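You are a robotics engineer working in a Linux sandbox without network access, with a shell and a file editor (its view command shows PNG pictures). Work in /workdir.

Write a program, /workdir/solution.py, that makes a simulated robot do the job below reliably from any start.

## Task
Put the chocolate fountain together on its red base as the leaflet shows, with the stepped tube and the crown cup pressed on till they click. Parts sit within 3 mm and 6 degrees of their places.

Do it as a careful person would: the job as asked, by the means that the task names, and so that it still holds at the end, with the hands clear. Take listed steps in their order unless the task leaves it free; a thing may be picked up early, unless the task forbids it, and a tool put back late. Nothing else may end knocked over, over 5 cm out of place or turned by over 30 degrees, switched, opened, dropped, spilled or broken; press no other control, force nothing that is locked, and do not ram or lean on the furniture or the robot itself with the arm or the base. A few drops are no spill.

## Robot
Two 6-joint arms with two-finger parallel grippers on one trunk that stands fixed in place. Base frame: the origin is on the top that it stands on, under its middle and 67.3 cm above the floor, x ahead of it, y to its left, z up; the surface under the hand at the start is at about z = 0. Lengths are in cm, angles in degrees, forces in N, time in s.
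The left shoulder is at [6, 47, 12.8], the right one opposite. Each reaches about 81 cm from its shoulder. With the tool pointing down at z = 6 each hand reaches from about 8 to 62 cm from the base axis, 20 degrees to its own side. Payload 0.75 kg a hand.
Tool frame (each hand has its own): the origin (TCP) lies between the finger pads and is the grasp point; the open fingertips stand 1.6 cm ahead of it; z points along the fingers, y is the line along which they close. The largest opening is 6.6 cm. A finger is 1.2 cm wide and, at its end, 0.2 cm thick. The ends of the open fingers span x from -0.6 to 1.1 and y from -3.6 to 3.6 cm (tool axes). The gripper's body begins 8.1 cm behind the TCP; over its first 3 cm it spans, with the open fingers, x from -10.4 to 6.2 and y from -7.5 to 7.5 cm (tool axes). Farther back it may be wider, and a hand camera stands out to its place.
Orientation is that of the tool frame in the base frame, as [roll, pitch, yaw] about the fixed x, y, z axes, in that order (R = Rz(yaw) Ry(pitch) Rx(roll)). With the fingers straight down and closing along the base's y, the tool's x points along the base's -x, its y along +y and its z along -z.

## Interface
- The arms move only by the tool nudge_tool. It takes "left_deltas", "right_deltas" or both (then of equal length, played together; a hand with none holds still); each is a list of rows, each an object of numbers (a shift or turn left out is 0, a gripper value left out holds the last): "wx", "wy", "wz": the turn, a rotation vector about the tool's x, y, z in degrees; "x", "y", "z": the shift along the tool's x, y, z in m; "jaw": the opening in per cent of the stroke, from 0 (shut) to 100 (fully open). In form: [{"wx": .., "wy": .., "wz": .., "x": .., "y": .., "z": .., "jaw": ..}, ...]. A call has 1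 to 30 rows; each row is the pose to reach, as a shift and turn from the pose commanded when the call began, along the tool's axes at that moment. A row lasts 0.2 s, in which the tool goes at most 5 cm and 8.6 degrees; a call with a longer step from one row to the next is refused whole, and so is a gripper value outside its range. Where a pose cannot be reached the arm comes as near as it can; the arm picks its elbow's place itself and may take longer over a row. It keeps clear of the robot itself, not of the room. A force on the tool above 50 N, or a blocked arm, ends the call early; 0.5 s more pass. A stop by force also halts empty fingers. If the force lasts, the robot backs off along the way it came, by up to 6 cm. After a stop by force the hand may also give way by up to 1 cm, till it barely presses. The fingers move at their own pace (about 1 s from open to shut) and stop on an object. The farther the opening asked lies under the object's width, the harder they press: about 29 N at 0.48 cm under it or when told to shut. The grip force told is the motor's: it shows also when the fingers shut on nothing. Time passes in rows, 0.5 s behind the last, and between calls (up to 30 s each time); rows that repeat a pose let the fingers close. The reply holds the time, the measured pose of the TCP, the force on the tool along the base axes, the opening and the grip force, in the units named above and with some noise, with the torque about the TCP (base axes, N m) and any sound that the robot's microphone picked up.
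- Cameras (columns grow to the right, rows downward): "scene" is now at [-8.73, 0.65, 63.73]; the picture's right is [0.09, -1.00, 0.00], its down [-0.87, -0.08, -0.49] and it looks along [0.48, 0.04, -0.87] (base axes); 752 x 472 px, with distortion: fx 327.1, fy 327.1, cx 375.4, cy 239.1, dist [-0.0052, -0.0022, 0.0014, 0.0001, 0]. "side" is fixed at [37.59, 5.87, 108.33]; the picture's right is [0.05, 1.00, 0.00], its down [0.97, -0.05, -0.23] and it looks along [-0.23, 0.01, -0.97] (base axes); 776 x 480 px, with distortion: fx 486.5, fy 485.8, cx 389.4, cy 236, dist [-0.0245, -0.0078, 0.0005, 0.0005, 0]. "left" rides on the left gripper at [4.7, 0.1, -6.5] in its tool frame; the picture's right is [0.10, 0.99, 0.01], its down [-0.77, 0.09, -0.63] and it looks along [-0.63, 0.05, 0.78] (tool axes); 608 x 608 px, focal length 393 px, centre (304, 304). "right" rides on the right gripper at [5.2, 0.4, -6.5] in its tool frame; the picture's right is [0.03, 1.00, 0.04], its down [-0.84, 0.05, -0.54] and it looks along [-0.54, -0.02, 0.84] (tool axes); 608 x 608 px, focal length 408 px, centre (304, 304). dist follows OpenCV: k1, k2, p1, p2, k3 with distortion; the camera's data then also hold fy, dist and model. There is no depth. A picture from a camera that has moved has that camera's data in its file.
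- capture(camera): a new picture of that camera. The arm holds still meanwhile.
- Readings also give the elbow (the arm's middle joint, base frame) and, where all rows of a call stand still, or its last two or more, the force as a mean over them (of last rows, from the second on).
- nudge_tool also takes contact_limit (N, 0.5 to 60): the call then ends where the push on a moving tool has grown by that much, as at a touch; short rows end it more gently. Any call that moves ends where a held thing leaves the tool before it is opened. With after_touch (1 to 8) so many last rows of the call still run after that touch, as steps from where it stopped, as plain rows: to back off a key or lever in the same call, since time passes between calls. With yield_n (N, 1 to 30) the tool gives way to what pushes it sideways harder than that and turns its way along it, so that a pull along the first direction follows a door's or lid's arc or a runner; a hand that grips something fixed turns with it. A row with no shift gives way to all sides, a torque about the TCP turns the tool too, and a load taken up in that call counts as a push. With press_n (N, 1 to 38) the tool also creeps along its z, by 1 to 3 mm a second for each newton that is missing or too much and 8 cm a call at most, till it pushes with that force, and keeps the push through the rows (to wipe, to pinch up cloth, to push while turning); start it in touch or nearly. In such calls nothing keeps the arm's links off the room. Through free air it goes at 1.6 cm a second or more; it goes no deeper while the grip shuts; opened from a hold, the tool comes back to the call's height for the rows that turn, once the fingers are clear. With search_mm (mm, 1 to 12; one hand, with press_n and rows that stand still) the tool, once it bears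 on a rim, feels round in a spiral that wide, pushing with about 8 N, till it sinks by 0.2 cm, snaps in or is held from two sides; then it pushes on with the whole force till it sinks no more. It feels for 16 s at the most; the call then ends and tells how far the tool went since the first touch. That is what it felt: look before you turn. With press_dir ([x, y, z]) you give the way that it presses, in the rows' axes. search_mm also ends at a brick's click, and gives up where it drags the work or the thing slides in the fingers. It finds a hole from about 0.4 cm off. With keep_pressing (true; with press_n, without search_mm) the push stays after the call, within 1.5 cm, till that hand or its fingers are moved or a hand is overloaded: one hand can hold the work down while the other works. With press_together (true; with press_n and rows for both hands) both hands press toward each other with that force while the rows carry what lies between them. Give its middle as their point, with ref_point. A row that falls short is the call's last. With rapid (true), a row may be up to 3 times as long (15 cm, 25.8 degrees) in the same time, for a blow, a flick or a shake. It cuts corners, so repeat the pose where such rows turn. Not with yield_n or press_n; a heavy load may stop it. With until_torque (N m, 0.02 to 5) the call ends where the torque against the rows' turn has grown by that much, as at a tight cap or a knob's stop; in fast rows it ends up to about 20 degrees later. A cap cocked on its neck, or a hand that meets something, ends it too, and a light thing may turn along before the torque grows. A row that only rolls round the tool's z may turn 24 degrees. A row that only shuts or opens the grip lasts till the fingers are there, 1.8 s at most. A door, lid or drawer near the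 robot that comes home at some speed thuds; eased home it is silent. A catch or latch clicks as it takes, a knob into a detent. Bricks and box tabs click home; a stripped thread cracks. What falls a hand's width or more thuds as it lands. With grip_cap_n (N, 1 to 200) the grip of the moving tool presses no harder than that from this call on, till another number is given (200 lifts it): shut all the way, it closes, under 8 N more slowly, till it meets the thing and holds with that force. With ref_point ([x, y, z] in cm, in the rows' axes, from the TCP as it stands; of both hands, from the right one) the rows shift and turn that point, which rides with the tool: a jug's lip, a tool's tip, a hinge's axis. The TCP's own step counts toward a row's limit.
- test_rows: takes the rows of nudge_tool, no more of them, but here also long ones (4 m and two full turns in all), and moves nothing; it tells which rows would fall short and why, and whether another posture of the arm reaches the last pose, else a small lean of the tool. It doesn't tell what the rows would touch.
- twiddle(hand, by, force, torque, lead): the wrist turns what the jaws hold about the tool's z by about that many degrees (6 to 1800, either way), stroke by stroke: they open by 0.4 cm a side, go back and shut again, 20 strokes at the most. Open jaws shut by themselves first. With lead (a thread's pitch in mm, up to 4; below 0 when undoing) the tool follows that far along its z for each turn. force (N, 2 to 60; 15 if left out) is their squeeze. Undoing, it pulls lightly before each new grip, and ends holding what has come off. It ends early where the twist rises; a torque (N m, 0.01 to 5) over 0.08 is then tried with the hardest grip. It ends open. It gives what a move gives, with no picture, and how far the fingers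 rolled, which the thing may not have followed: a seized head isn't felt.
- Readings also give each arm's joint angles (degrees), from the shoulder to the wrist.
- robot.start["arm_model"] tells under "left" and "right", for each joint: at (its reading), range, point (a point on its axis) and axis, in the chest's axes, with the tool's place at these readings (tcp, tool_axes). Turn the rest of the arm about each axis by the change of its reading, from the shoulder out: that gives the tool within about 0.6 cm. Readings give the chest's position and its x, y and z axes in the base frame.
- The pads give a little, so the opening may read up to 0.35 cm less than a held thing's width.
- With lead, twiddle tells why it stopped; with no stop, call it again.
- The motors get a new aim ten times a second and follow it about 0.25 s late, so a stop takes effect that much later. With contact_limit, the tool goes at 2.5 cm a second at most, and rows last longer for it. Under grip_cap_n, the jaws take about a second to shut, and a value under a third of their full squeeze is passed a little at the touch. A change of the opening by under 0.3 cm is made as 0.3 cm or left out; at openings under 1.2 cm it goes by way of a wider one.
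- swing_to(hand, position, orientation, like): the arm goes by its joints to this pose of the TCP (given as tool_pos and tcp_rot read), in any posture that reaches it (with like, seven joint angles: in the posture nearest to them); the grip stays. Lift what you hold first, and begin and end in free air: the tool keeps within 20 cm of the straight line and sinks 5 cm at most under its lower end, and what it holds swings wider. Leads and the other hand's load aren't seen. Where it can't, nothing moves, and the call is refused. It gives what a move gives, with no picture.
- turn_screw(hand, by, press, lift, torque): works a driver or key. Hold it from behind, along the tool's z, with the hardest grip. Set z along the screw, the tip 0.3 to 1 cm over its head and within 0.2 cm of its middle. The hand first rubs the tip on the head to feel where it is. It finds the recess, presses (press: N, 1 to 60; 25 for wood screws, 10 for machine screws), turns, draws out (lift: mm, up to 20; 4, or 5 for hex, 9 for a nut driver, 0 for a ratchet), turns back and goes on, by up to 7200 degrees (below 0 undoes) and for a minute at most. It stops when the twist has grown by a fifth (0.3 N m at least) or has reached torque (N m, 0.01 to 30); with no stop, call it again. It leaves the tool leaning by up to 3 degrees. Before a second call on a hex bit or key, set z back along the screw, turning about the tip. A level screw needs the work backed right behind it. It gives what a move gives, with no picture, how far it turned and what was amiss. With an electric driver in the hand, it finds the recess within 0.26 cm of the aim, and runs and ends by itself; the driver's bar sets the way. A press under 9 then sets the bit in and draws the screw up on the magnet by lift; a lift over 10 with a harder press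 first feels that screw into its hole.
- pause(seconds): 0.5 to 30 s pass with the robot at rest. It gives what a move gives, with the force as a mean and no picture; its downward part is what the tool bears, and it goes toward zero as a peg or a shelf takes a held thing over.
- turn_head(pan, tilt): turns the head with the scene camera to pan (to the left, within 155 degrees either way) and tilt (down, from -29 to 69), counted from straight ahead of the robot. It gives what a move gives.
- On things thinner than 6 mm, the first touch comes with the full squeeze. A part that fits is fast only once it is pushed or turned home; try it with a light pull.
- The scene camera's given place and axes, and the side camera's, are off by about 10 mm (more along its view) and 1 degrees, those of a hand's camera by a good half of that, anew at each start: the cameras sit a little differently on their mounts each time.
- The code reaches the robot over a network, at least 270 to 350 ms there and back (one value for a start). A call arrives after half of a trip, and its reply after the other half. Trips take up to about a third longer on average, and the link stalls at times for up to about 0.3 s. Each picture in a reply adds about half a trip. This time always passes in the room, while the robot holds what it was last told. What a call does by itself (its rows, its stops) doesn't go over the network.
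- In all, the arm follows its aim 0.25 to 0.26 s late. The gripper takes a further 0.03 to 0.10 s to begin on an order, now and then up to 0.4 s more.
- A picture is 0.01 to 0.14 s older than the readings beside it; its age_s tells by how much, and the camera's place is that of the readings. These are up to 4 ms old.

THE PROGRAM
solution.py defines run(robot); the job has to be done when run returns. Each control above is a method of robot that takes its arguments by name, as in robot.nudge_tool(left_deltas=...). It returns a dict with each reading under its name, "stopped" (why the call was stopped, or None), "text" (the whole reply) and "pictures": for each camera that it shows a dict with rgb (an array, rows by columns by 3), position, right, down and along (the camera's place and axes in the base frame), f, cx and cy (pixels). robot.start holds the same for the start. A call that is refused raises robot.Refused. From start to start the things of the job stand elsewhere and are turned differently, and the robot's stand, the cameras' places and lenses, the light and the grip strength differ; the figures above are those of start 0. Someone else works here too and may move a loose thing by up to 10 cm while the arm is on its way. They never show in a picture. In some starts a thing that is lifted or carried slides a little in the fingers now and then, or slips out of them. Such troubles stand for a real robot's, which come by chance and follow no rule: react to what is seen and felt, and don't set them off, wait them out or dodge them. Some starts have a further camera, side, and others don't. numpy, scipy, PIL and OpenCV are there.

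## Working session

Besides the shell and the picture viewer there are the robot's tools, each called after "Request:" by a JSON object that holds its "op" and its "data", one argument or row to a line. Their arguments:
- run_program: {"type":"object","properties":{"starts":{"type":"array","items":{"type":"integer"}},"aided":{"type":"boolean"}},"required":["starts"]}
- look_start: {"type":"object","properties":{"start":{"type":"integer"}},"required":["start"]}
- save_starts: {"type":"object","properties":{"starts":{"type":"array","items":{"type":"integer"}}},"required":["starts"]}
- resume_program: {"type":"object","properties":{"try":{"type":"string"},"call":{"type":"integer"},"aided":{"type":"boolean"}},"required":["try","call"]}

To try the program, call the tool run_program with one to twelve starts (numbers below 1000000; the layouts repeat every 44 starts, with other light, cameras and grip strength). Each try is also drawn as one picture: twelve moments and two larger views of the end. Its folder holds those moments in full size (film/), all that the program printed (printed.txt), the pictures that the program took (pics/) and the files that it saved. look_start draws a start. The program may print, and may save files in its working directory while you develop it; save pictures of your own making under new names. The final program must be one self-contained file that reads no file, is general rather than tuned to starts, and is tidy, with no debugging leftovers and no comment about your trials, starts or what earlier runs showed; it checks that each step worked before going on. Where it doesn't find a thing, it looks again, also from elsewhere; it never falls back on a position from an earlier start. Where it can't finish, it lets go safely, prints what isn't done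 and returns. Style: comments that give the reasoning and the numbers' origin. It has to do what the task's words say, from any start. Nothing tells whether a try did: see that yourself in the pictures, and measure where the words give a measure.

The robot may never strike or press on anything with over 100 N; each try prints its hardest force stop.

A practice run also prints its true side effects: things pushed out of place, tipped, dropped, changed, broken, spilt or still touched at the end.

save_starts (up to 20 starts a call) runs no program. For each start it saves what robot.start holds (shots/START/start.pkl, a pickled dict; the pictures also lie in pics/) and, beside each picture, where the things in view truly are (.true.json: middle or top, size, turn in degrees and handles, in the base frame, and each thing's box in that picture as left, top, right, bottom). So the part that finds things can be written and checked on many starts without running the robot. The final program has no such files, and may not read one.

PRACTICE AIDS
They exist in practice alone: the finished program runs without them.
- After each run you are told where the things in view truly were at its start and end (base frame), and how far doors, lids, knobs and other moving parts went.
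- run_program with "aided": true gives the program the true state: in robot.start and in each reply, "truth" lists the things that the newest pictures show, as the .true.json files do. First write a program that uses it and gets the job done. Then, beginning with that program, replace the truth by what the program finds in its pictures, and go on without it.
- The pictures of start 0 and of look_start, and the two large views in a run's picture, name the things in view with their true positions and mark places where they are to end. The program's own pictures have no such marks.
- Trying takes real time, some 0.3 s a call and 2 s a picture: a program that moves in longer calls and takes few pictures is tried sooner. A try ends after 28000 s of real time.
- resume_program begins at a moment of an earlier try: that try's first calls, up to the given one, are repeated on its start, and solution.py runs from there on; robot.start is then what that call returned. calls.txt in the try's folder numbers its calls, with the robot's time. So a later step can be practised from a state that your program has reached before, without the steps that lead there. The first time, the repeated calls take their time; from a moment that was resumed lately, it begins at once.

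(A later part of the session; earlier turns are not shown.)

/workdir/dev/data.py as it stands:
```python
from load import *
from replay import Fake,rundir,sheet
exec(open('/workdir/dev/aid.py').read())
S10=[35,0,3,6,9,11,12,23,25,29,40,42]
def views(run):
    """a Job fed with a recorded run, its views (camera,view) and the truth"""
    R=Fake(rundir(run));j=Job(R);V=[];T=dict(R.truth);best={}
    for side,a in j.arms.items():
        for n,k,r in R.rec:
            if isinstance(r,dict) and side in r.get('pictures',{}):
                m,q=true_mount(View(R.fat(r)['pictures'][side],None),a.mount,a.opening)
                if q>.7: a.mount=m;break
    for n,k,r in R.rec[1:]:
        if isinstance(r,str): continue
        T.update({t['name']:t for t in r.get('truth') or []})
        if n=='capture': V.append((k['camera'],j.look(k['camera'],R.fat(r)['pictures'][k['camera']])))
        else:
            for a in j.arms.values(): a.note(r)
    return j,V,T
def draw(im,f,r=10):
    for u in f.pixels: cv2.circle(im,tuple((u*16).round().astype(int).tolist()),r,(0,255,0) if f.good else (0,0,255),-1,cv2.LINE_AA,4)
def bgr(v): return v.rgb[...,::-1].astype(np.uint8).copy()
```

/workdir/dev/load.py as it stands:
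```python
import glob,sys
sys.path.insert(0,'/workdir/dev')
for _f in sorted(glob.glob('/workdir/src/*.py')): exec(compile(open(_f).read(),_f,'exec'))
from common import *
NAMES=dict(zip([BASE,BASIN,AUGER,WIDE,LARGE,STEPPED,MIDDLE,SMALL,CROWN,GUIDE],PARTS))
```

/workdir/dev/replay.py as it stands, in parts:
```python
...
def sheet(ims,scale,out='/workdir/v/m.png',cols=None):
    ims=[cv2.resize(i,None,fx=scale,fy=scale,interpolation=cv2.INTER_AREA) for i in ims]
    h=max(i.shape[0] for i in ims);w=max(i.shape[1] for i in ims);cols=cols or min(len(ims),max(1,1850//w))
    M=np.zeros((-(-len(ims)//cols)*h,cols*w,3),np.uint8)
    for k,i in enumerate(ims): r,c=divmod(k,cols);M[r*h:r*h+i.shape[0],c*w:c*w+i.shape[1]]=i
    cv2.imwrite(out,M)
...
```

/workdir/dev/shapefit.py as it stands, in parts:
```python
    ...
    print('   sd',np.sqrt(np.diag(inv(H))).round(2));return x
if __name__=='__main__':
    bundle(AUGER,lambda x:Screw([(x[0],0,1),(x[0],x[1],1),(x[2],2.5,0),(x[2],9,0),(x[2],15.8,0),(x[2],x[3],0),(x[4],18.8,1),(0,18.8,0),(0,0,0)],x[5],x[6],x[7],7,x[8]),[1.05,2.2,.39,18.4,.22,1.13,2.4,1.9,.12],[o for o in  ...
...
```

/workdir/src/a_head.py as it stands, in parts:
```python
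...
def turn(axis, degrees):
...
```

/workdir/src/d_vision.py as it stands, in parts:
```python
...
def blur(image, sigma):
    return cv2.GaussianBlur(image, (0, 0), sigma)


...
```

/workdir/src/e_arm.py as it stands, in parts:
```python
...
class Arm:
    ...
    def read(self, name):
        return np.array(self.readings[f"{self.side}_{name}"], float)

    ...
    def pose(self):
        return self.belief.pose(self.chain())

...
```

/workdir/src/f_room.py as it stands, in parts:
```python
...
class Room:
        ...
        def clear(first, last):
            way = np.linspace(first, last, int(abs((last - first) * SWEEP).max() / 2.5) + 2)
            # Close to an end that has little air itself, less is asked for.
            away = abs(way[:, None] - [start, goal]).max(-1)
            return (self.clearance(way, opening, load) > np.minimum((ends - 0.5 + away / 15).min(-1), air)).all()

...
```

Request:
{"op": "run_program", "data": {
  "starts": [0,1,3,4,6,8,12,15,20,22,23,24],
  "aided": true
}}

```text
start 0: the program ran to its end; ended at 114 s after 47 calls; force stops 0; side effects: none; picture: runs/018_start0/film.png
truly, at the start (base frame, cm): fountain base middle [14.9, 1.2, 4.8], turned -93.0 degrees; steel basin middle [39.9, 0.7, 2.2], turned -107.0 degrees; auger middle [21.9, -25.8, 10.3], turned 81.0 degrees; wide tower tube middle [29.3, -12.3, 4.4], turned -54.0 degrees; large tier middle [6.8, 28.9, 1.8], turned 56.0 degrees; middle tier middle [11.3, -31.3, 1.7], turned 90.0 degrees; small tier middle [35.2, -26.8, 1.5], turned -59.0 degrees; auger guide middle [20.9, 36.8, 2.0], turned -176.0 degrees; stepped tower tube middle [14.8, -14.4, 1.8], turned 179.0 degrees; crown cup middle [24.9, 47.2, 1.3], turned -133.0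 degrees; paperback middle [25.1, 19.6, 7.0], turned -103.0 degrees; drying peg middle [21.9, -25.8, 1.4], turned -72.0 degrees; leaflet middle [43.9, 32.6, 11.7], turned -84.0 degrees
truly, at the end (base frame, cm): fountain base middle [14.9, 1.2, 4.8], turned -93.0 degrees; steel basin middle [39.9, 0.7, 2.2], turned -107.0 degrees; auger middle [21.9, -25.8, 10.3], turned 81.0 degrees; wide tower tube middle [29.3, -12.3, 4.4], turned -54.0 degrees; large tier middle [6.8, 28.9, 1.8], turned 56.0 degrees; middle tier middle [11.3, -31.3, 1.7], turned 90.0 degrees; small tier middle [35.2, -26.8, 1.5], turned -59.0 degrees; auger guide middle [20.9, 36.8, 2.0], turned -176.0 degrees; stepped tower tube middle [14.8, -14.4, 1.8], turned 179.0 degrees; crown cup middle [24.9, 47.2, 1.3], turned -133.0 degrees; paperback middle [25.1, 19.6, 7.0], turned -103.0 degrees; drying peg middle [21.9, -25.8, 1.4], turned -72.0 degrees; leaflet middle [43.9, 32.6, 11.7], turned -84.0 degrees
real 102 cpu 1

start 1: the program ran to its end; ended at 119 s after 47 calls; force stops 0; side effects: none; picture: runs/018_start1/film.png
truly, at the start (base frame, cm): fountain base middle [23.9, 3.2, 3.9], turned 121.0 degrees; steel basin middle [16.4, 26.3, 1.5], turned -162.0 degrees; auger middle [32.3, -39.8, 9.2], turned 92.0 degrees; wide tower tube middle [38.2, -29.9, 3.5], turned -24.0 degrees; large tier middle [40.5, 17.8, 1.1], turned -75.0 degrees; middle tier middle [61.3, -21.3, 1.0], turned 152.0 degrees; small tier middle [41.9, -13.4, 0.8], turned -137.0 degrees; auger guide middle [29.9, 33.1, 1.3], turned 140.0 degrees; stepped tower tube middle [19.9, -30.1, 1.1], turned -67.0 degrees; crown cup middle [52.8, -6.6, 0.6], turned 67.0 degrees; drying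 peg middle [32.3, -39.8, 0.7], turned -83.0 degrees; cream can middle [36.9, -53.7, 5.3], turned -117.0 degrees; leaflet middle [55.7, 27.6, 11.3], turned -85.0 degrees
truly, at the end (base frame, cm): fountain base middle [23.9, 3.2, 3.9], turned 121.0 degrees; steel basin middle [16.4, 26.3, 1.5], turned -162.0 degrees; auger middle [32.3, -39.8, 9.2], turned 92.0 degrees; wide tower tube middle [38.2, -29.9, 3.5], turned -24.0 degrees; large tier middle [40.5, 17.8, 1.1], turned -75.0 degrees; middle tier middle [61.3, -21.3, 1.0], turned 152.0 degrees; small tier middle [41.9, -13.4, 0.8], turned -137.0 degrees; auger guide middle [29.9, 33.1, 1.3], turned 140.0 degrees; stepped tower tube middle [19.9, -30.1, 1.1], turned -67.0 degrees; crown cup middle [52.8, -6.6, 0.6], turned 67.0 degrees; leaflet middle [55.7, 27.6, 11.3], turned -85.0 degrees
real 100 cpu 1

start 3: the program ran to its end; ended at 118 s after 47 calls; force stops 0; side effects: none; picture: runs/018_start3/film.png
truly, at the start (base frame, cm): fountain base middle [36.0, -4.5, 4.2], turned 93.0 degrees; steel basin middle [24.1, 22.0, 1.8], turned 158.0 degrees; auger middle [29.4, -29.7, 9.3], turned -80.0 degrees; wide tower tube middle [21.0, -5.6, 3.8], turned 23.0 degrees; large tier middle [40.7, 15.8, 1.4], turned -86.0 degrees; middle tier middle [18.1, -35.7, 1.3], turned -81.0 degrees; small tier middle [46.8, -28.2, 1.2], turned 25.0 degrees; auger guide middle [27.8, 40.0, 1.6], turned 152.0 degrees; stepped tower tube middle [24.1, -19.4, 1.5], turned -175.0 degrees; crown cup middle [39.9, 28.6, 1.0], turned -122.0 degrees; drying peg middle [31.1, -29.5, 1.1], turned -111.0 degrees; can of lime seltzer middle [58.9, -6.2, 5.5], turned -2.0 degrees; clogged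 air filter middle [40.6, -51.0, 8.6], turned 121.0 degrees; leaflet middle [61.2, 31.8, 12.6], turned -99.0 degrees
truly, at the end (base frame, cm): fountain base middle [36.0, -4.5, 4.2], turned 93.0 degrees; steel basin middle [24.1, 22.0, 1.8], turned 158.0 degrees; auger middle [29.4, -29.7, 9.3], turned -80.0 degrees; wide tower tube middle [21.0, -5.6, 3.8], turned 23.0 degrees; large tier middle [40.7, 15.8, 1.4], turned -86.0 degrees; middle tier middle [18.1, -35.7, 1.3], turned -81.0 degrees; small tier middle [46.8, -28.2, 1.2], turned 25.0 degrees; auger guide middle [27.8, 40.0, 1.6], turned 152.0 degrees; stepped tower tube middle [24.1, -19.4, 1.5], turned -175.0 degrees; crown cup middle [39.9, 28.6, 1.0], turned -122.0 degrees; can of lime seltzer middle [58.9, -6.2, 5.5], turned -2.0 degrees; drying peg middle [31.1, -29.5, 1.1], turned -111.0 degrees; paperback middle [41.0, 51.8, 6.8], turned -42.0 degrees; leaflet middle [61.2, 31.8, 12.6], turned -99.0 degrees
real 104 cpu 1

start 4: the program ran to its end; ended at 121 s after 47 calls; force stops 0; side effects: none; picture: runs/018_start4/film.png
truly, at the start (base frame, cm): fountain base middle [34.2, -6.6, 4.0], turned -86.0 degrees; steel basin middle [27.4, 24.3, 1.3], turned -135.0 degrees; auger middle [39.0, -52.0, 9.4], turned 161.0 degrees; wide tower tube middle [46.4, -21.0, 3.5], turned -168.0 degrees; large tier middle [50.2, 12.4, 1.0], turned -120.0 degrees; middle tier middle [45.5, -29.7, 0.8], turned -14.0 degrees; small tier middle [57.4, 24.0, 0.7], turned -141.0 degrees; auger guide middle [52.1, 32.0, 1.1], turned -9.0 degrees; stepped tower tube middle [54.1, -5.6, 1.1], turned 95.0 degrees; crown cup middle [21.8, -48.7, 0.5], turned -161.0 degrees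; cream can middle [25.8, -29.6, 5.2], turned -161.0 degrees; drying peg middle [41.0, -50.8, 0.6], turned -96.0 degrees
truly, at the end (base frame, cm): fountain base middle [34.2, -6.6, 4.0], turned -86.0 degrees; steel basin middle [27.4, 24.3, 1.3], turned -135.0 degrees; auger middle [39.0, -52.0, 9.4], turned 161.0 degrees; wide tower tube middle [46.4, -21.0, 3.5], turned -168.0 degrees; large tier middle [50.2, 12.4, 1.0], turned -120.0 degrees; middle tier middle [45.5, -29.7, 0.8], turned -14.0 degrees; small tier middle [57.4, 24.0, 0.7], turned -141.0 degrees; auger guide middle [52.1, 32.0, 1.1], turned -9.0 degrees; stepped tower tube middle [54.1, -5.6, 1.1], turned 95.0 degrees; crown cup middle [21.8, -48.7, 0.5], turned -161.0 degrees; cream can middle [25.8, -29.6, 5.2], turned -161.0 degrees; jar of sprinkles middle [72.3, -11.4, 4.3], turned -19.0 degrees
real 108 cpu 2

start 6: the program ran to its end; ended at 118 s after 47 calls; force stops 0; side effects: none; picture: runs/018_start6/film.png
truly, at the start (base frame, cm): fountain base middle [45.7, -7.2, 4.3], turned 60.0 degrees; steel basin middle [23.5, 32.8, 1.7], turned 68.0 degrees; auger middle [31.3, -35.2, 9.7], turned 34.0 degrees; wide tower tube middle [27.8, -19.8, 3.9], turned -98.0 degrees; large tier middle [17.2, 13.7, 1.3], turned 83.0 degrees; middle tier middle [41.8, -32.1, 1.2], turned 134.0 degrees; small tier middle [35.8, 13.5, 1.1], turned -39.0 degrees; auger guide middle [47.0, -44.8, 1.5], turned 141.0 degrees; stepped tower tube middle [10.7, -28.6, 1.2], turned -123.0 degrees; crown cup middle [37.6, 28.4, 0.9], turned -159.0 degrees; jar of sprinkles middle [27.1, -1.3, 4.5], turned -164.0 degrees; drying peg middle [32.6, -35.3, 1.0], turned -86.0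 degrees; cream can middle [59.9, -30.4, 5.4], turned -75.0 degrees; clogged air filter middle [61.4, -49.7, 8.4], turned 60.0 degrees; leaflet middle [51.9, 32.1, 11.7], turned -91.0 degrees
truly, at the end (base frame, cm): fountain base middle [45.7, -7.2, 4.3], turned 60.0 degrees; steel basin middle [23.5, 32.8, 1.7], turned 68.0 degrees; auger middle [31.3, -35.2, 9.7], turned 34.0 degrees; wide tower tube middle [27.8, -19.8, 3.9], turned -98.0 degrees; large tier middle [17.2, 13.7, 1.3], turned 83.0 degrees; middle tier middle [41.8, -32.1, 1.2], turned 134.0 degrees; small tier middle [35.8, 13.5, 1.1], turned -39.0 degrees; auger guide middle [47.0, -44.8, 1.5], turned 141.0 degrees; stepped tower tube middle [10.7, -28.6, 1.2], turned -123.0 degrees; crown cup middle [37.6, 28.4, 0.9], turned -159.0 degrees; jar of sprinkles middle [27.1, -1.3, 4.5], turned -164.0 degrees; cream can middle [59.9, -30.4, 5.4], turned -75.0 degrees; drying peg middle [32.6, -35.3, 1.0], turned -86.0 degrees; leaflet middle [51.9, 32.1, 11.7], turned -91.0 degrees
real 105 cpu 1

start 8: the program ran to its end; ended at 116 s after 46 calls; force stops 0; side effects: none; picture: runs/018_start8/film.png
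truly, at the start (base frame, cm): fountain base middle [35.5, -8.1, 3.6], turned 83.0 degrees; steel basin middle [26.3, 30.3, 1.1], turned 13.0 degrees; auger middle [49.9, -28.3, 8.9], turned 142.0 degrees; wide tower tube middle [43.4, 4.1, 3.2], turned -106.0 degrees; large tier middle [44.4, 16.1, 0.8], turned -30.0 degrees; middle tier middle [34.5, -26.8, 0.6], turned -75.0 degrees; small tier middle [56.0, -12.7, 0.5], turned 176.0 degrees; auger guide middle [26.4, 44.2, 1.0], turned -137.0 degrees; stepped tower tube middle [31.3, 7.2, 0.8], turned -13.0 degrees; crown cup middle [50.0, 33.2, 0.3], turned 65.0 degrees; drying peg middle [51.3, -29.7, 0.4], turned -111.0 degrees; leaflet middle [64.3, 33.5, 11.7], turned -88.0 degrees; jar of sprinkles middle [51.0, -44.6, 4.0], turned -61.0 degrees
truly, at the end (base frame, cm): fountain base middle [35.5, -8.1, 3.6], turned 83.0 degrees; steel basin middle [26.3, 30.3, 1.1], turned 13.0 degrees; auger middle [49.9, -28.3, 8.9], turned 142.0 degrees; wide tower tube middle [43.4, 4.1, 3.2], turned -106.0 degrees; large tier middle [44.4, 16.1, 0.8], turned -30.0 degrees; middle tier middle [34.5, -26.8, 0.6], turned -75.0 degrees; small tier middle [56.0, -12.7, 0.5], turned 176.0 degrees; auger guide middle [26.4, 44.2, 1.0], turned -137.0 degrees; stepped tower tube middle [31.3, 7.2, 0.8], turned -13.0 degrees; crown cup middle [50.0, 33.2, 0.3], turned 65.0 degrees; drying peg middle [51.3, -29.7, 0.4], turned -111.0 degrees; jar of sprinkles middle [51.0, -44.6, 4.0], turned -61.0 degrees; cream can middle [69.3, -29.3, 5.0], turned 177.0 degrees
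real 98 cpu 1

start 12: the program ran to its end; ended at 117 s after 46 calls; force stops 0; side effects: none; picture: runs/018_start12/film.png
truly, at the start (base frame, cm): fountain base middle [16.4, -27.7, 3.7], turned 26.0 degrees; steel basin middle [29.1, -5.5, 1.3], turned -99.0 degrees; auger middle [43.1, -41.9, 8.8], turned 85.0 degrees; wide tower tube middle [24.9, 14.1, 3.3], turned 55.0 degrees; large tier middle [45.1, -3.2, 0.9], turned -77.0 degrees; middle tier middle [37.6, 20.3, 0.8], turned -153.0 degrees; small tier middle [63.5, -11.6, 0.6], turned 40.0 degrees; auger guide middle [31.5, 44.2, 1.1], turned -180.0 degrees; stepped tower tube middle [4.0, 17.8, 0.9], turned -112.0 degrees; crown cup middle [41.5, -16.5, 0.4], turned -38.0 degrees; drying peg middle [43.2, -40.6, 0.5], turned -98.0 degrees; leaflet middle [52.0, 32.3, 12.7], turned -76.0 degrees
truly, at the end (base frame, cm): fountain base middle [16.4, -27.7, 3.7], turned 26.0 degrees; steel basin middle [29.1, -5.5, 1.3], turned -99.0 degrees; auger middle [43.1, -41.9, 8.8], turned 85.0 degrees; wide tower tube middle [24.9, 14.1, 3.3], turned 55.0 degrees; large tier middle [45.1, -3.2, 0.9], turned -77.0 degrees; middle tier middle [37.6, 20.3, 0.8], turned -153.0 degrees; small tier middle [63.5, -11.6, 0.6], turned 40.0 degrees; auger guide middle [31.5, 44.2, 1.1], turned -180.0 degrees; stepped tower tube middle [4.0, 17.8, 0.9], turned -112.0 degrees; crown cup middle [41.5, -16.5, 0.4], turned -38.0 degrees; drying peg middle [43.2, -40.6, 0.5], turned -98.0 degrees; leaflet middle [52.0, 32.3, 12.7], turned -76.0 degrees
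real 106 cpu 1

start 15: the program ran to its end; ended at 118 s after 47 calls; force stops 0; side effects: none; picture: runs/018_start15/film.png
truly, at the start (base frame, cm): fountain base middle [32.9, 7.4, 4.7], turned 89.0 degrees; steel basin middle [33.3, 30.8, 2.0], turned -77.0 degrees; auger middle [50.4, -29.8, 10.3], turned 98.0 degrees; wide tower tube middle [34.5, -39.5, 4.3], turned 6.0 degrees; large tier middle [58.2, -3.2, 1.6], turned 174.0 degrees; middle tier middle [52.2, -18.6, 1.5], turned 38.0 degrees; small tier middle [32.8, -6.4, 1.4], turned 59.0 degrees; auger guide middle [46.8, -2.9, 1.8], turned -53.0 degrees; stepped tower tube middle [41.9, -22.7, 1.6], turned -108.0 degrees; crown cup middle [44.0, 43.0, 1.2], turned -16.0 degrees; pint of strawberry ice cream middle [23.6, -25.6, 4.4], turned 15.0 degrees; drying peg middle [52.1, -30.2, 1.3], turned -138.0 degrees; leaflet middle [64.8, 33.9, 11.7], turned -88.0 degrees
truly, at the end (base frame, cm): fountain base middle [32.9, 7.4, 4.7], turned 89.0 degrees; steel basin middle [33.3, 30.8, 2.0], turned -77.0 degrees; auger middle [50.4, -29.8, 10.3], turned 98.0 degrees; wide tower tube middle [34.5, -39.5, 4.3], turned 6.0 degrees; large tier middle [58.2, -3.2, 1.6], turned 174.0 degrees; middle tier middle [52.2, -18.6, 1.5], turned 38.0 degrees; small tier middle [32.8, -6.4, 1.4], turned 59.0 degrees; auger guide middle [46.8, -2.9, 1.8], turned -53.0 degrees; stepped tower tube middle [41.9, -22.7, 1.6], turned -108.0 degrees; crown cup middle [44.0, 43.0, 1.2], turned -16.0 degrees; pint of strawberry ice cream middle [23.6, -25.6, 4.4], turned 15.0 degrees; leaflet middle [64.8, 33.9, 11.7], turned -88.0 degrees; drying peg middle [52.1, -30.2, 1.3], turned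 -138.0 degrees
real 103 cpu 1

start 20: the program ran to its end; ended at 122 s after 47 calls; force stops 0; side effects: none; picture: runs/018_start20/film.png
truly, at the start (base frame, cm): fountain base middle [36.4, -6.7, 3.7], turned 6.0 degrees; steel basin middle [25.2, 23.5, 1.2], turned 126.0 degrees; auger middle [30.4, -42.3, 8.9], turned 16.0 degrees; wide tower tube middle [33.6, -24.6, 3.3], turned 178.0 degrees; large tier middle [45.0, 5.5, 0.8], turned 73.0 degrees; middle tier middle [44.6, -39.8, 0.7], turned 82.0 degrees; small tier middle [43.2, 38.1, 0.6], turned 77.0 degrees; auger guide middle [52.5, 20.2, 1.0], turned -23.0 degrees; stepped tower tube middle [9.5, -21.6, 0.9], turned 168.0 degrees; crown cup middle [24.3, -27.8, 0.4], turned 72.0 degrees; pint of strawberry ice cream middle [56.8, -22.9, 3.8], turned -2.0 degrees; drying peg middle [29.5, -43.9, 0.5], turned -140.0 degrees; jar of sprinkles middle [62.4, -10.0, 4.2], turned -109.0 degrees; leaflet middle [69.3, 21.2, 12.1], turned -104.0 degrees
truly, at the end (base frame, cm): fountain base middle [36.4, -6.7, 3.7], turned 6.0 degrees; steel basin middle [25.2, 23.5, 1.2], turned 126.0 degrees; auger middle [30.4, -42.3, 8.9], turned 16.0 degrees; wide tower tube middle [33.6, -24.6, 3.3], turned 178.0 degrees; large tier middle [45.0, 5.5, 0.8], turned 73.0 degrees; middle tier middle [44.6, -39.8, 0.7], turned 82.0 degrees; small tier middle [43.2, 38.1, 0.6], turned 77.0 degrees; auger guide middle [52.5, 20.2, 1.0], turned -23.0 degrees; stepped tower tube middle [9.5, -21.6, 0.9], turned 168.0 degrees; crown cup middle [24.3, -27.8, 0.4], turned 72.0 degrees; pint of strawberry ice cream middle [56.8, -22.9, 3.8], turned -2.0 degrees; jar of sprinkles middle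 [62.4, -10.0, 4.2], turned -109.0 degrees; drying peg middle [29.5, -43.9, 0.5], turned -140.0 degrees; leaflet middle [69.3, 21.2, 12.1], turned -104.0 degrees
real 107 cpu 1

start 22: the program ran to its end; ended at 117 s after 47 calls; force stops 0; side effects: none; picture: runs/018_start22/film.png
truly, at the start (base frame, cm): fountain base middle [26.5, 0.1, 3.9], turned -82.0 degrees; steel basin middle [-5.6, 27.2, 1.4], turned 148.0 degrees; auger middle [22.8, -31.5, 9.0], turned -1.0 degrees; wide tower tube middle [7.7, 9.0, 3.4], turned -7.0 degrees; large tier middle [24.8, 18.5, 1.0], turned -106.0 degrees; middle tier middle [-9.8, -16.0, 0.9], turned 48.0 degrees; small tier middle [24.6, -18.1, 0.8], turned -88.0 degrees; auger guide middle [21.5, 40.7, 1.2], turned 111.0 degrees; stepped tower tube middle [39.2, -13.2, 1.1], turned 88.0 degrees; crown cup middle [20.2, 33.0, 0.6], turned -111.0 degrees; can of lime seltzer middle [36.3, -40.3, 5.2], turned 109.0 degrees; drying peg middle [21.5, -32.0, 0.7], turned -104.0 degrees; leaflet middle [45.3, 31.5, 12.4], turned -93.0 degrees
truly, at the end (base frame, cm): fountain base middle [26.5, 0.1, 3.9], turned -82.0 degrees; steel basin middle [-5.6, 27.2, 1.4], turned 148.0 degrees; auger middle [22.8, -31.5, 9.0], turned -1.0 degrees; wide tower tube middle [7.7, 9.0, 3.4], turned -7.0 degrees; large tier middle [24.8, 18.5, 1.0], turned -106.0 degrees; middle tier middle [-9.8, -16.0, 0.9], turned 48.0 degrees; small tier middle [24.6, -18.1, 0.8], turned -88.0 degrees; auger guide middle [21.5, 40.7, 1.2], turned 111.0 degrees; stepped tower tube middle [39.2, -13.2, 1.1], turned 88.0 degrees; crown cup middle [20.2, 33.0, 0.6], turned -111.0 degrees; leaflet middle [45.3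, 31.5, 12.4], turned -93.0 degrees; drying peg middle [21.5, -32.0, 0.7], turned -104.0 degrees
real 106 cpu 1

start 23: the program ran to its end; ended at 112 s after 46 calls; force stops 0; side effects: none; picture: runs/018_start23/film.png
truly, at the start (base frame, cm): fountain base middle [37.0, -5.5, 4.1], turned -100.0 degrees; steel basin middle [18.5, 28.4, 1.7], turned 95.0 degrees; auger middle [32.3, -42.8, 9.3], turned -11.0 degrees; wide tower tube middle [24.7, 6.6, 3.7], turned -18.0 degrees; large tier middle [37.2, 10.9, 1.3], turned -76.0 degrees; middle tier middle [44.4, -27.5, 1.2], turned 174.0 degrees; small tier middle [18.0, -1.2, 1.0], turned -159.0 degrees; auger guide middle [50.8, 22.2, 1.5], turned 70.0 degrees; stepped tower tube middle [58.1, -9.7, 1.3], turned 113.0 degrees; crown cup middle [49.3, 12.5, 0.8], turned -150.0 degrees; bottle of water middle [27.9, -23.9, 9.0], turned -81.0 degrees; leaflet middle [66.7, 16.8, 11.9], turned -93.0 degrees; drying peg middle [33.5, -44.1, 0.9], turned -133.0 degrees
truly, at the end (base frame, cm): fountain base middle [37.0, -5.5, 4.1], turned -100.0 degrees; steel basin middle [18.5, 28.4, 1.7], turned 95.0 degrees; auger middle [32.3, -42.8, 9.3], turned -11.0 degrees; wide tower tube middle [24.7, 6.6, 3.7], turned -18.0 degrees; large tier middle [37.2, 10.9, 1.3], turned -76.0 degrees; middle tier middle [44.4, -27.5, 1.2], turned 174.0 degrees; small tier middle [18.0, -1.2, 1.0], turned -159.0 degrees; auger guide middle [50.8, 22.2, 1.5], turned 70.0 degrees; stepped tower tube middle [58.1, -9.7, 1.3], turned 113.0 degrees; crown cup middle [49.3, 12.5, 0.8], turned -150.0 degrees; bottle of water middle [27.9, -23.9, 9.0], turned -81.0 degrees; leaflet middle [66.7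, 16.8, 11.9], turned -93.0 degrees; drying peg middle [33.5, -44.1, 0.9], turned -133.0 degrees
real 104 cpu 1

start 24: the program ran to its end; ended at 118 s after 47 calls; force stops 0; side effects: none; picture: runs/018_start24/film.png
truly, at the start (base frame, cm): fountain base middle [46.4, -3.8, 4.6], turned 78.0 degrees; steel basin middle [5.7, 23.5, 2.0], turned 74.0 degrees; auger middle [44.4, -31.7, 10.1], turned 134.0 degrees; wide tower tube middle [24.7, 1.6, 4.2], turned -38.0 degrees; large tier middle [38.2, 9.9, 1.6], turned -70.0 degrees; middle tier middle [14.1, -22.9, 1.4], turned -159.0 degrees; small tier middle [30.2, 23.7, 1.3], turned 151.0 degrees; auger guide middle [14.2, 33.8, 1.8], turned -103.0 degrees; stepped tower tube middle [27.8, -10.2, 1.4], turned -173.0 degrees; crown cup middle [37.1, -22.6, 1.1], turned -125.0 degrees; leaflet middle [52.9, 32.2, 12.8], turned -87.0 degrees; jar of sprinkles middle [31.9, 37.9, 4.6], turned -79.0 degrees; drying peg middle [43.9, -32.9, 1.2], turned -106.0 degrees; box of waffle mix middle [56.8, -41.6, 9.0], turned -100.0 degrees
truly, at the end (base frame, cm): fountain base middle [46.4, -3.8, 4.6], turned 78.0 degrees; steel basin middle [5.7, 23.5, 2.0], turned 74.0 degrees; auger middle [44.4, -31.7, 10.1], turned 134.0 degrees; wide tower tube middle [24.7, 1.6, 4.2], turned -38.0 degrees; large tier middle [38.2, 9.9, 1.6], turned -70.0 degrees; middle tier middle [14.1, -22.9, 1.4], turned -159.0 degrees; small tier middle [30.2, 23.7, 1.3], turned 151.0 degrees; auger guide middle [14.2, 33.8, 1.8], turned -103.0 degrees; stepped tower tube middle [27.8, -10.2, 1.4], turned -173.0 degrees; crown cup middle [37.1, -22.6, 1.1], turned -125.0 degrees; drying peg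 middle [43.9, -32.9, 1.2], turned -106.0 degrees; jar of sprinkles middle [31.9, 37.9, 4.6], turned -79.0 degrees; leaflet middle [52.9, 32.2, 12.8], turned -87.0 degrees; box of waffle mix middle [56.8, -41.6, 9.0], turned -100.0 degrees
real 103 cpu 1
```

```bash
cd /workdir && cat >> dev/data.py <<'E'
S18=[0,1,3,4,6,8,12,15,20,22,23,24]
E
cat > dev/t5.py <<'E'
from data import *
ims=[]
for s,ks in((23,(8,11,16)),(4,(8,11,16)),(12,(4,11,14))):
    j,V,T=views(f'18.{s}')
    for k in ks[1:]:
        v=V[k][1];sm=blur(v.rgb,1.0);lev=blur(v.rgb,2)+25
        sl=np.sqrt(sum((cv2.Sobel(sm,-1,*o)/(8*lev))**2 for o in((1,0),(0,1))).max(2))
        ims+=[bgr(v)[:,:608],cv2.applyColorMap(np.uint8(np.clip(sl/.06,0,1)*255),cv2.COLORMAP_JET)[:,:608]]
        print(s,k,v.floor)
sheet(ims,.7,cols=4)
E
python3 dev/t5.py
```

```text
23 11 0.011005967
23 16 0.014484423
4 11 0.010593085
4 16 0.011505365
12 11 0.014946305
12 14 0.010382846
```

View /workdir/v/m.png

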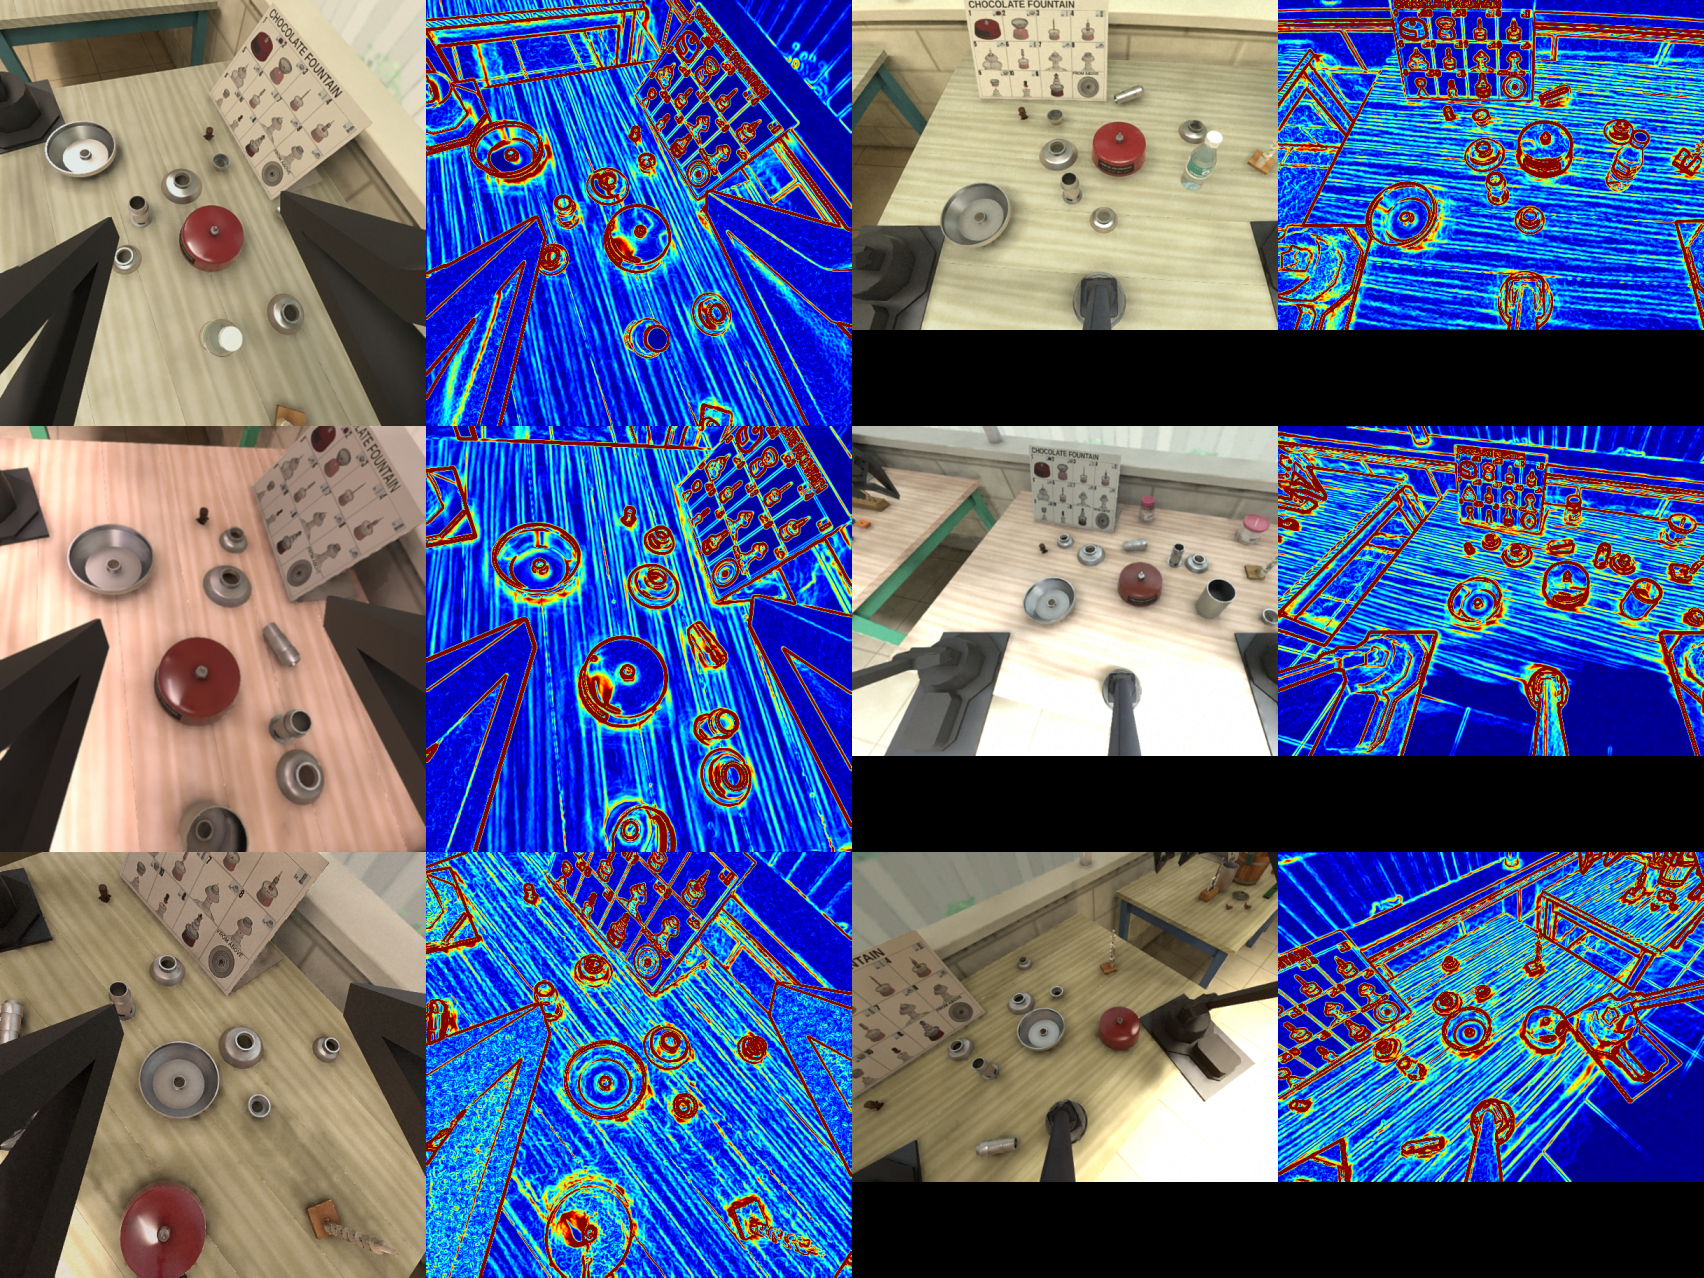

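```bash
cd /workdir && cat > dev/t6.py <<'E'
from data import *
def disc(r): return cv2.getStructuringElement(cv2.MORPH_ELLIPSE,(2*r+1,2*r+1))
def bare_table(view,camera):
    rows,columns=np.indices(view.clear.shape)
    flat=(np.dstack([columns,rows])-view.centre)/view.focal
    rays=np.dstack([flat,np.ones(rows.shape)])@camera[:3,:3].T
    spots=camera[:2,3]+rays[...,:2]*camera[Z,3]/np.maximum(-rays[...,2:],1e-3)
    sample=(abs(spots-[30,0])<[22,45]).all(2)&(view.clear>0)
    if sample.sum()<3000: return None
    smooth=np.log(blur(view.rgb,1.3)+25)
    dx,dy=(cv2.Sobel(smooth,-1,*o)/8 for o in((1,0),(0,1)))
    def change(angle,where=...):
        way=turn(Z,angle)[:3,Y]@camera[:3,:3]
        along=way[:2]-way[Z]*flat[where]
        along/=norm(along,axis=-1,keepdims=True)
        return abs(dx[where]*along[...,:1]+dy[where]*along[...,1:]).max(-1)
    glare=view.rgb.max(2)>248
    few=sample&~glare&(rows%5==0)&(columns%5==0)
    grain=min(range(-20,21),key=lambda a:np.minimum(change(a,few),.02).mean())
    along,across=change(grain),change(grain+90)
    edge=(along>.008+3*np.median(along[few]))|(across>.03+3*np.median(across[few]))
    tint=blur(np.log(view.rgb+25),2);tint=tint-tint.mean(2,keepdims=True)
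    off=norm(tint-np.median(tint[few],0),axis=2)
    odd=(off>.06+1.5*np.median(off[few]))&~glare
    plain=cv2.morphologyEx(np.uint8(~edge&~odd),cv2.MORPH_CLOSE,disc(1))&view.clear
    plain=cv2.morphologyEx(plain,cv2.MORPH_OPEN,disc(6))
    n,lab,st,_=cv2.connectedComponentsWithStats(plain,connectivity=4)
    return (st[lab,4]>1500)&(plain>0),edge,odd
if __name__=='__main__':
  ims=[]
  for s in map(int,sys.argv[1:]):
    j,V,T=views(f'18.{s}')
    for k in (1,8,11,16):
        v=V[k][1];b,e,o=bare_table(v,j.belief.pose(v.chain));im=bgr(v)
        im[~b]=im[~b]*.6+[100,0,0];im[o&~b,2]=200;im[e]=im[e]*.5+[0,127,0]
        ims.append(im[:,:608] if k<14 else im[:,72:680])
  sheet(ims,.7,cols=4)
E
python3 dev/t6.py 23 4 12
```

```text
(no output)
```

View /workdir/v/m.png

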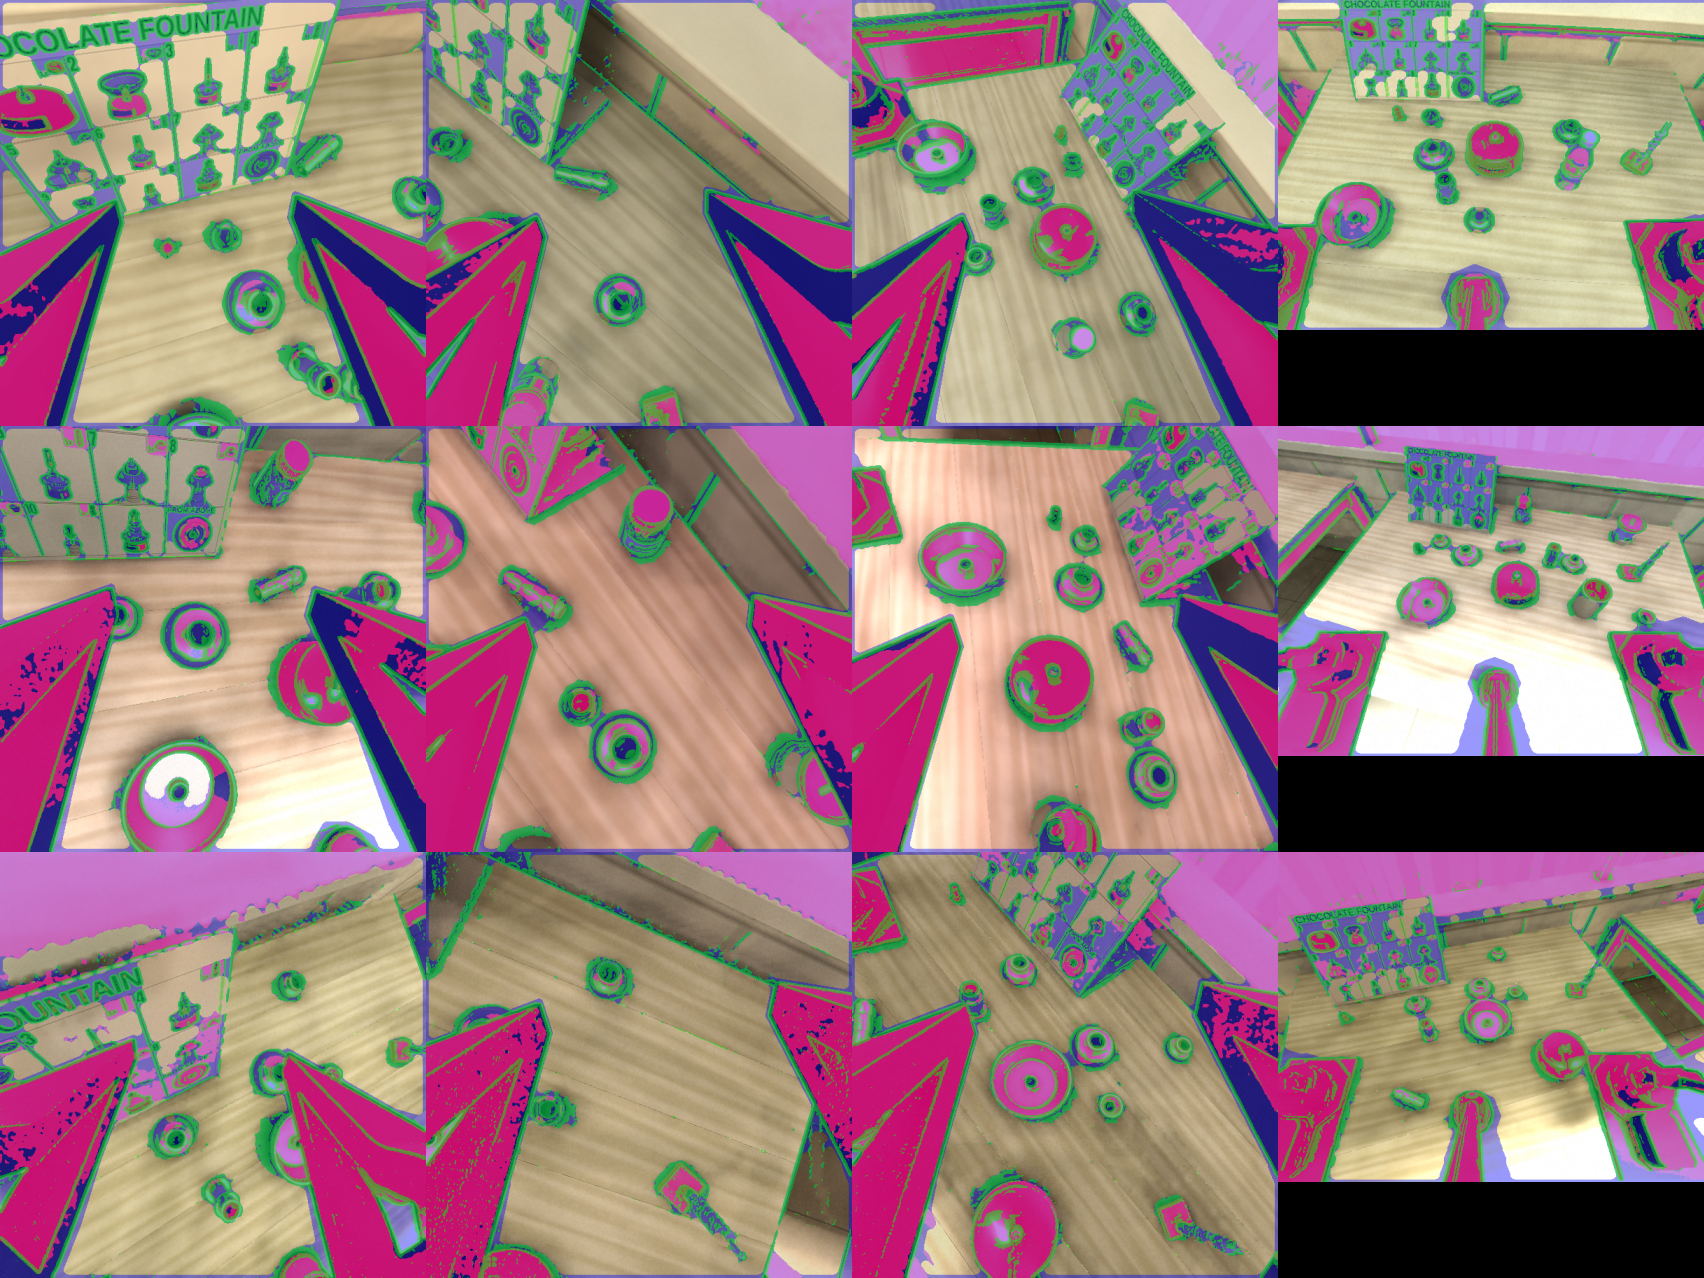

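```bash
cd /workdir && python3 - <<'E'
s=open('dev/t6.py').read()
a=s.index("    plain=cv2.morphologyEx(np.uint8");b=s.index("if __name__")
s=s[:a]+'''    plain=cv2.morphologyEx(np.uint8(~edge&~odd),cv2.MORPH_CLOSE,disc(1))&view.clear
    inner=np.float32(cv2.erode(plain,disc(2)))
    usual=np.mean((across-along)[few&(inner>0)])
    streaks=blur(np.minimum(across-along,2*usual)*inner,7)>.25*usual*blur(inner,7)
    wood=cv2.morphologyEx(plain&(streaks|glare),cv2.MORPH_OPEN,disc(7))
    n,lab,st,_=cv2.connectedComponentsWithStats(wood,connectivity=4)
    return (st[lab,4]>2500)&(wood>0),edge,odd
'''+s[b:]
s=s.replace("im[~b]=im[~b]*.6+[100,0,0];im[o&~b,2]=200;im[e]=im[e]*.5+[0,127,0]","im[~b]=im[~b]*.6+[100,0,0]")
open('dev/t6.py','w').write(s)
E
python3 dev/t6.py 23 4 12
```

```text
(no output)
```

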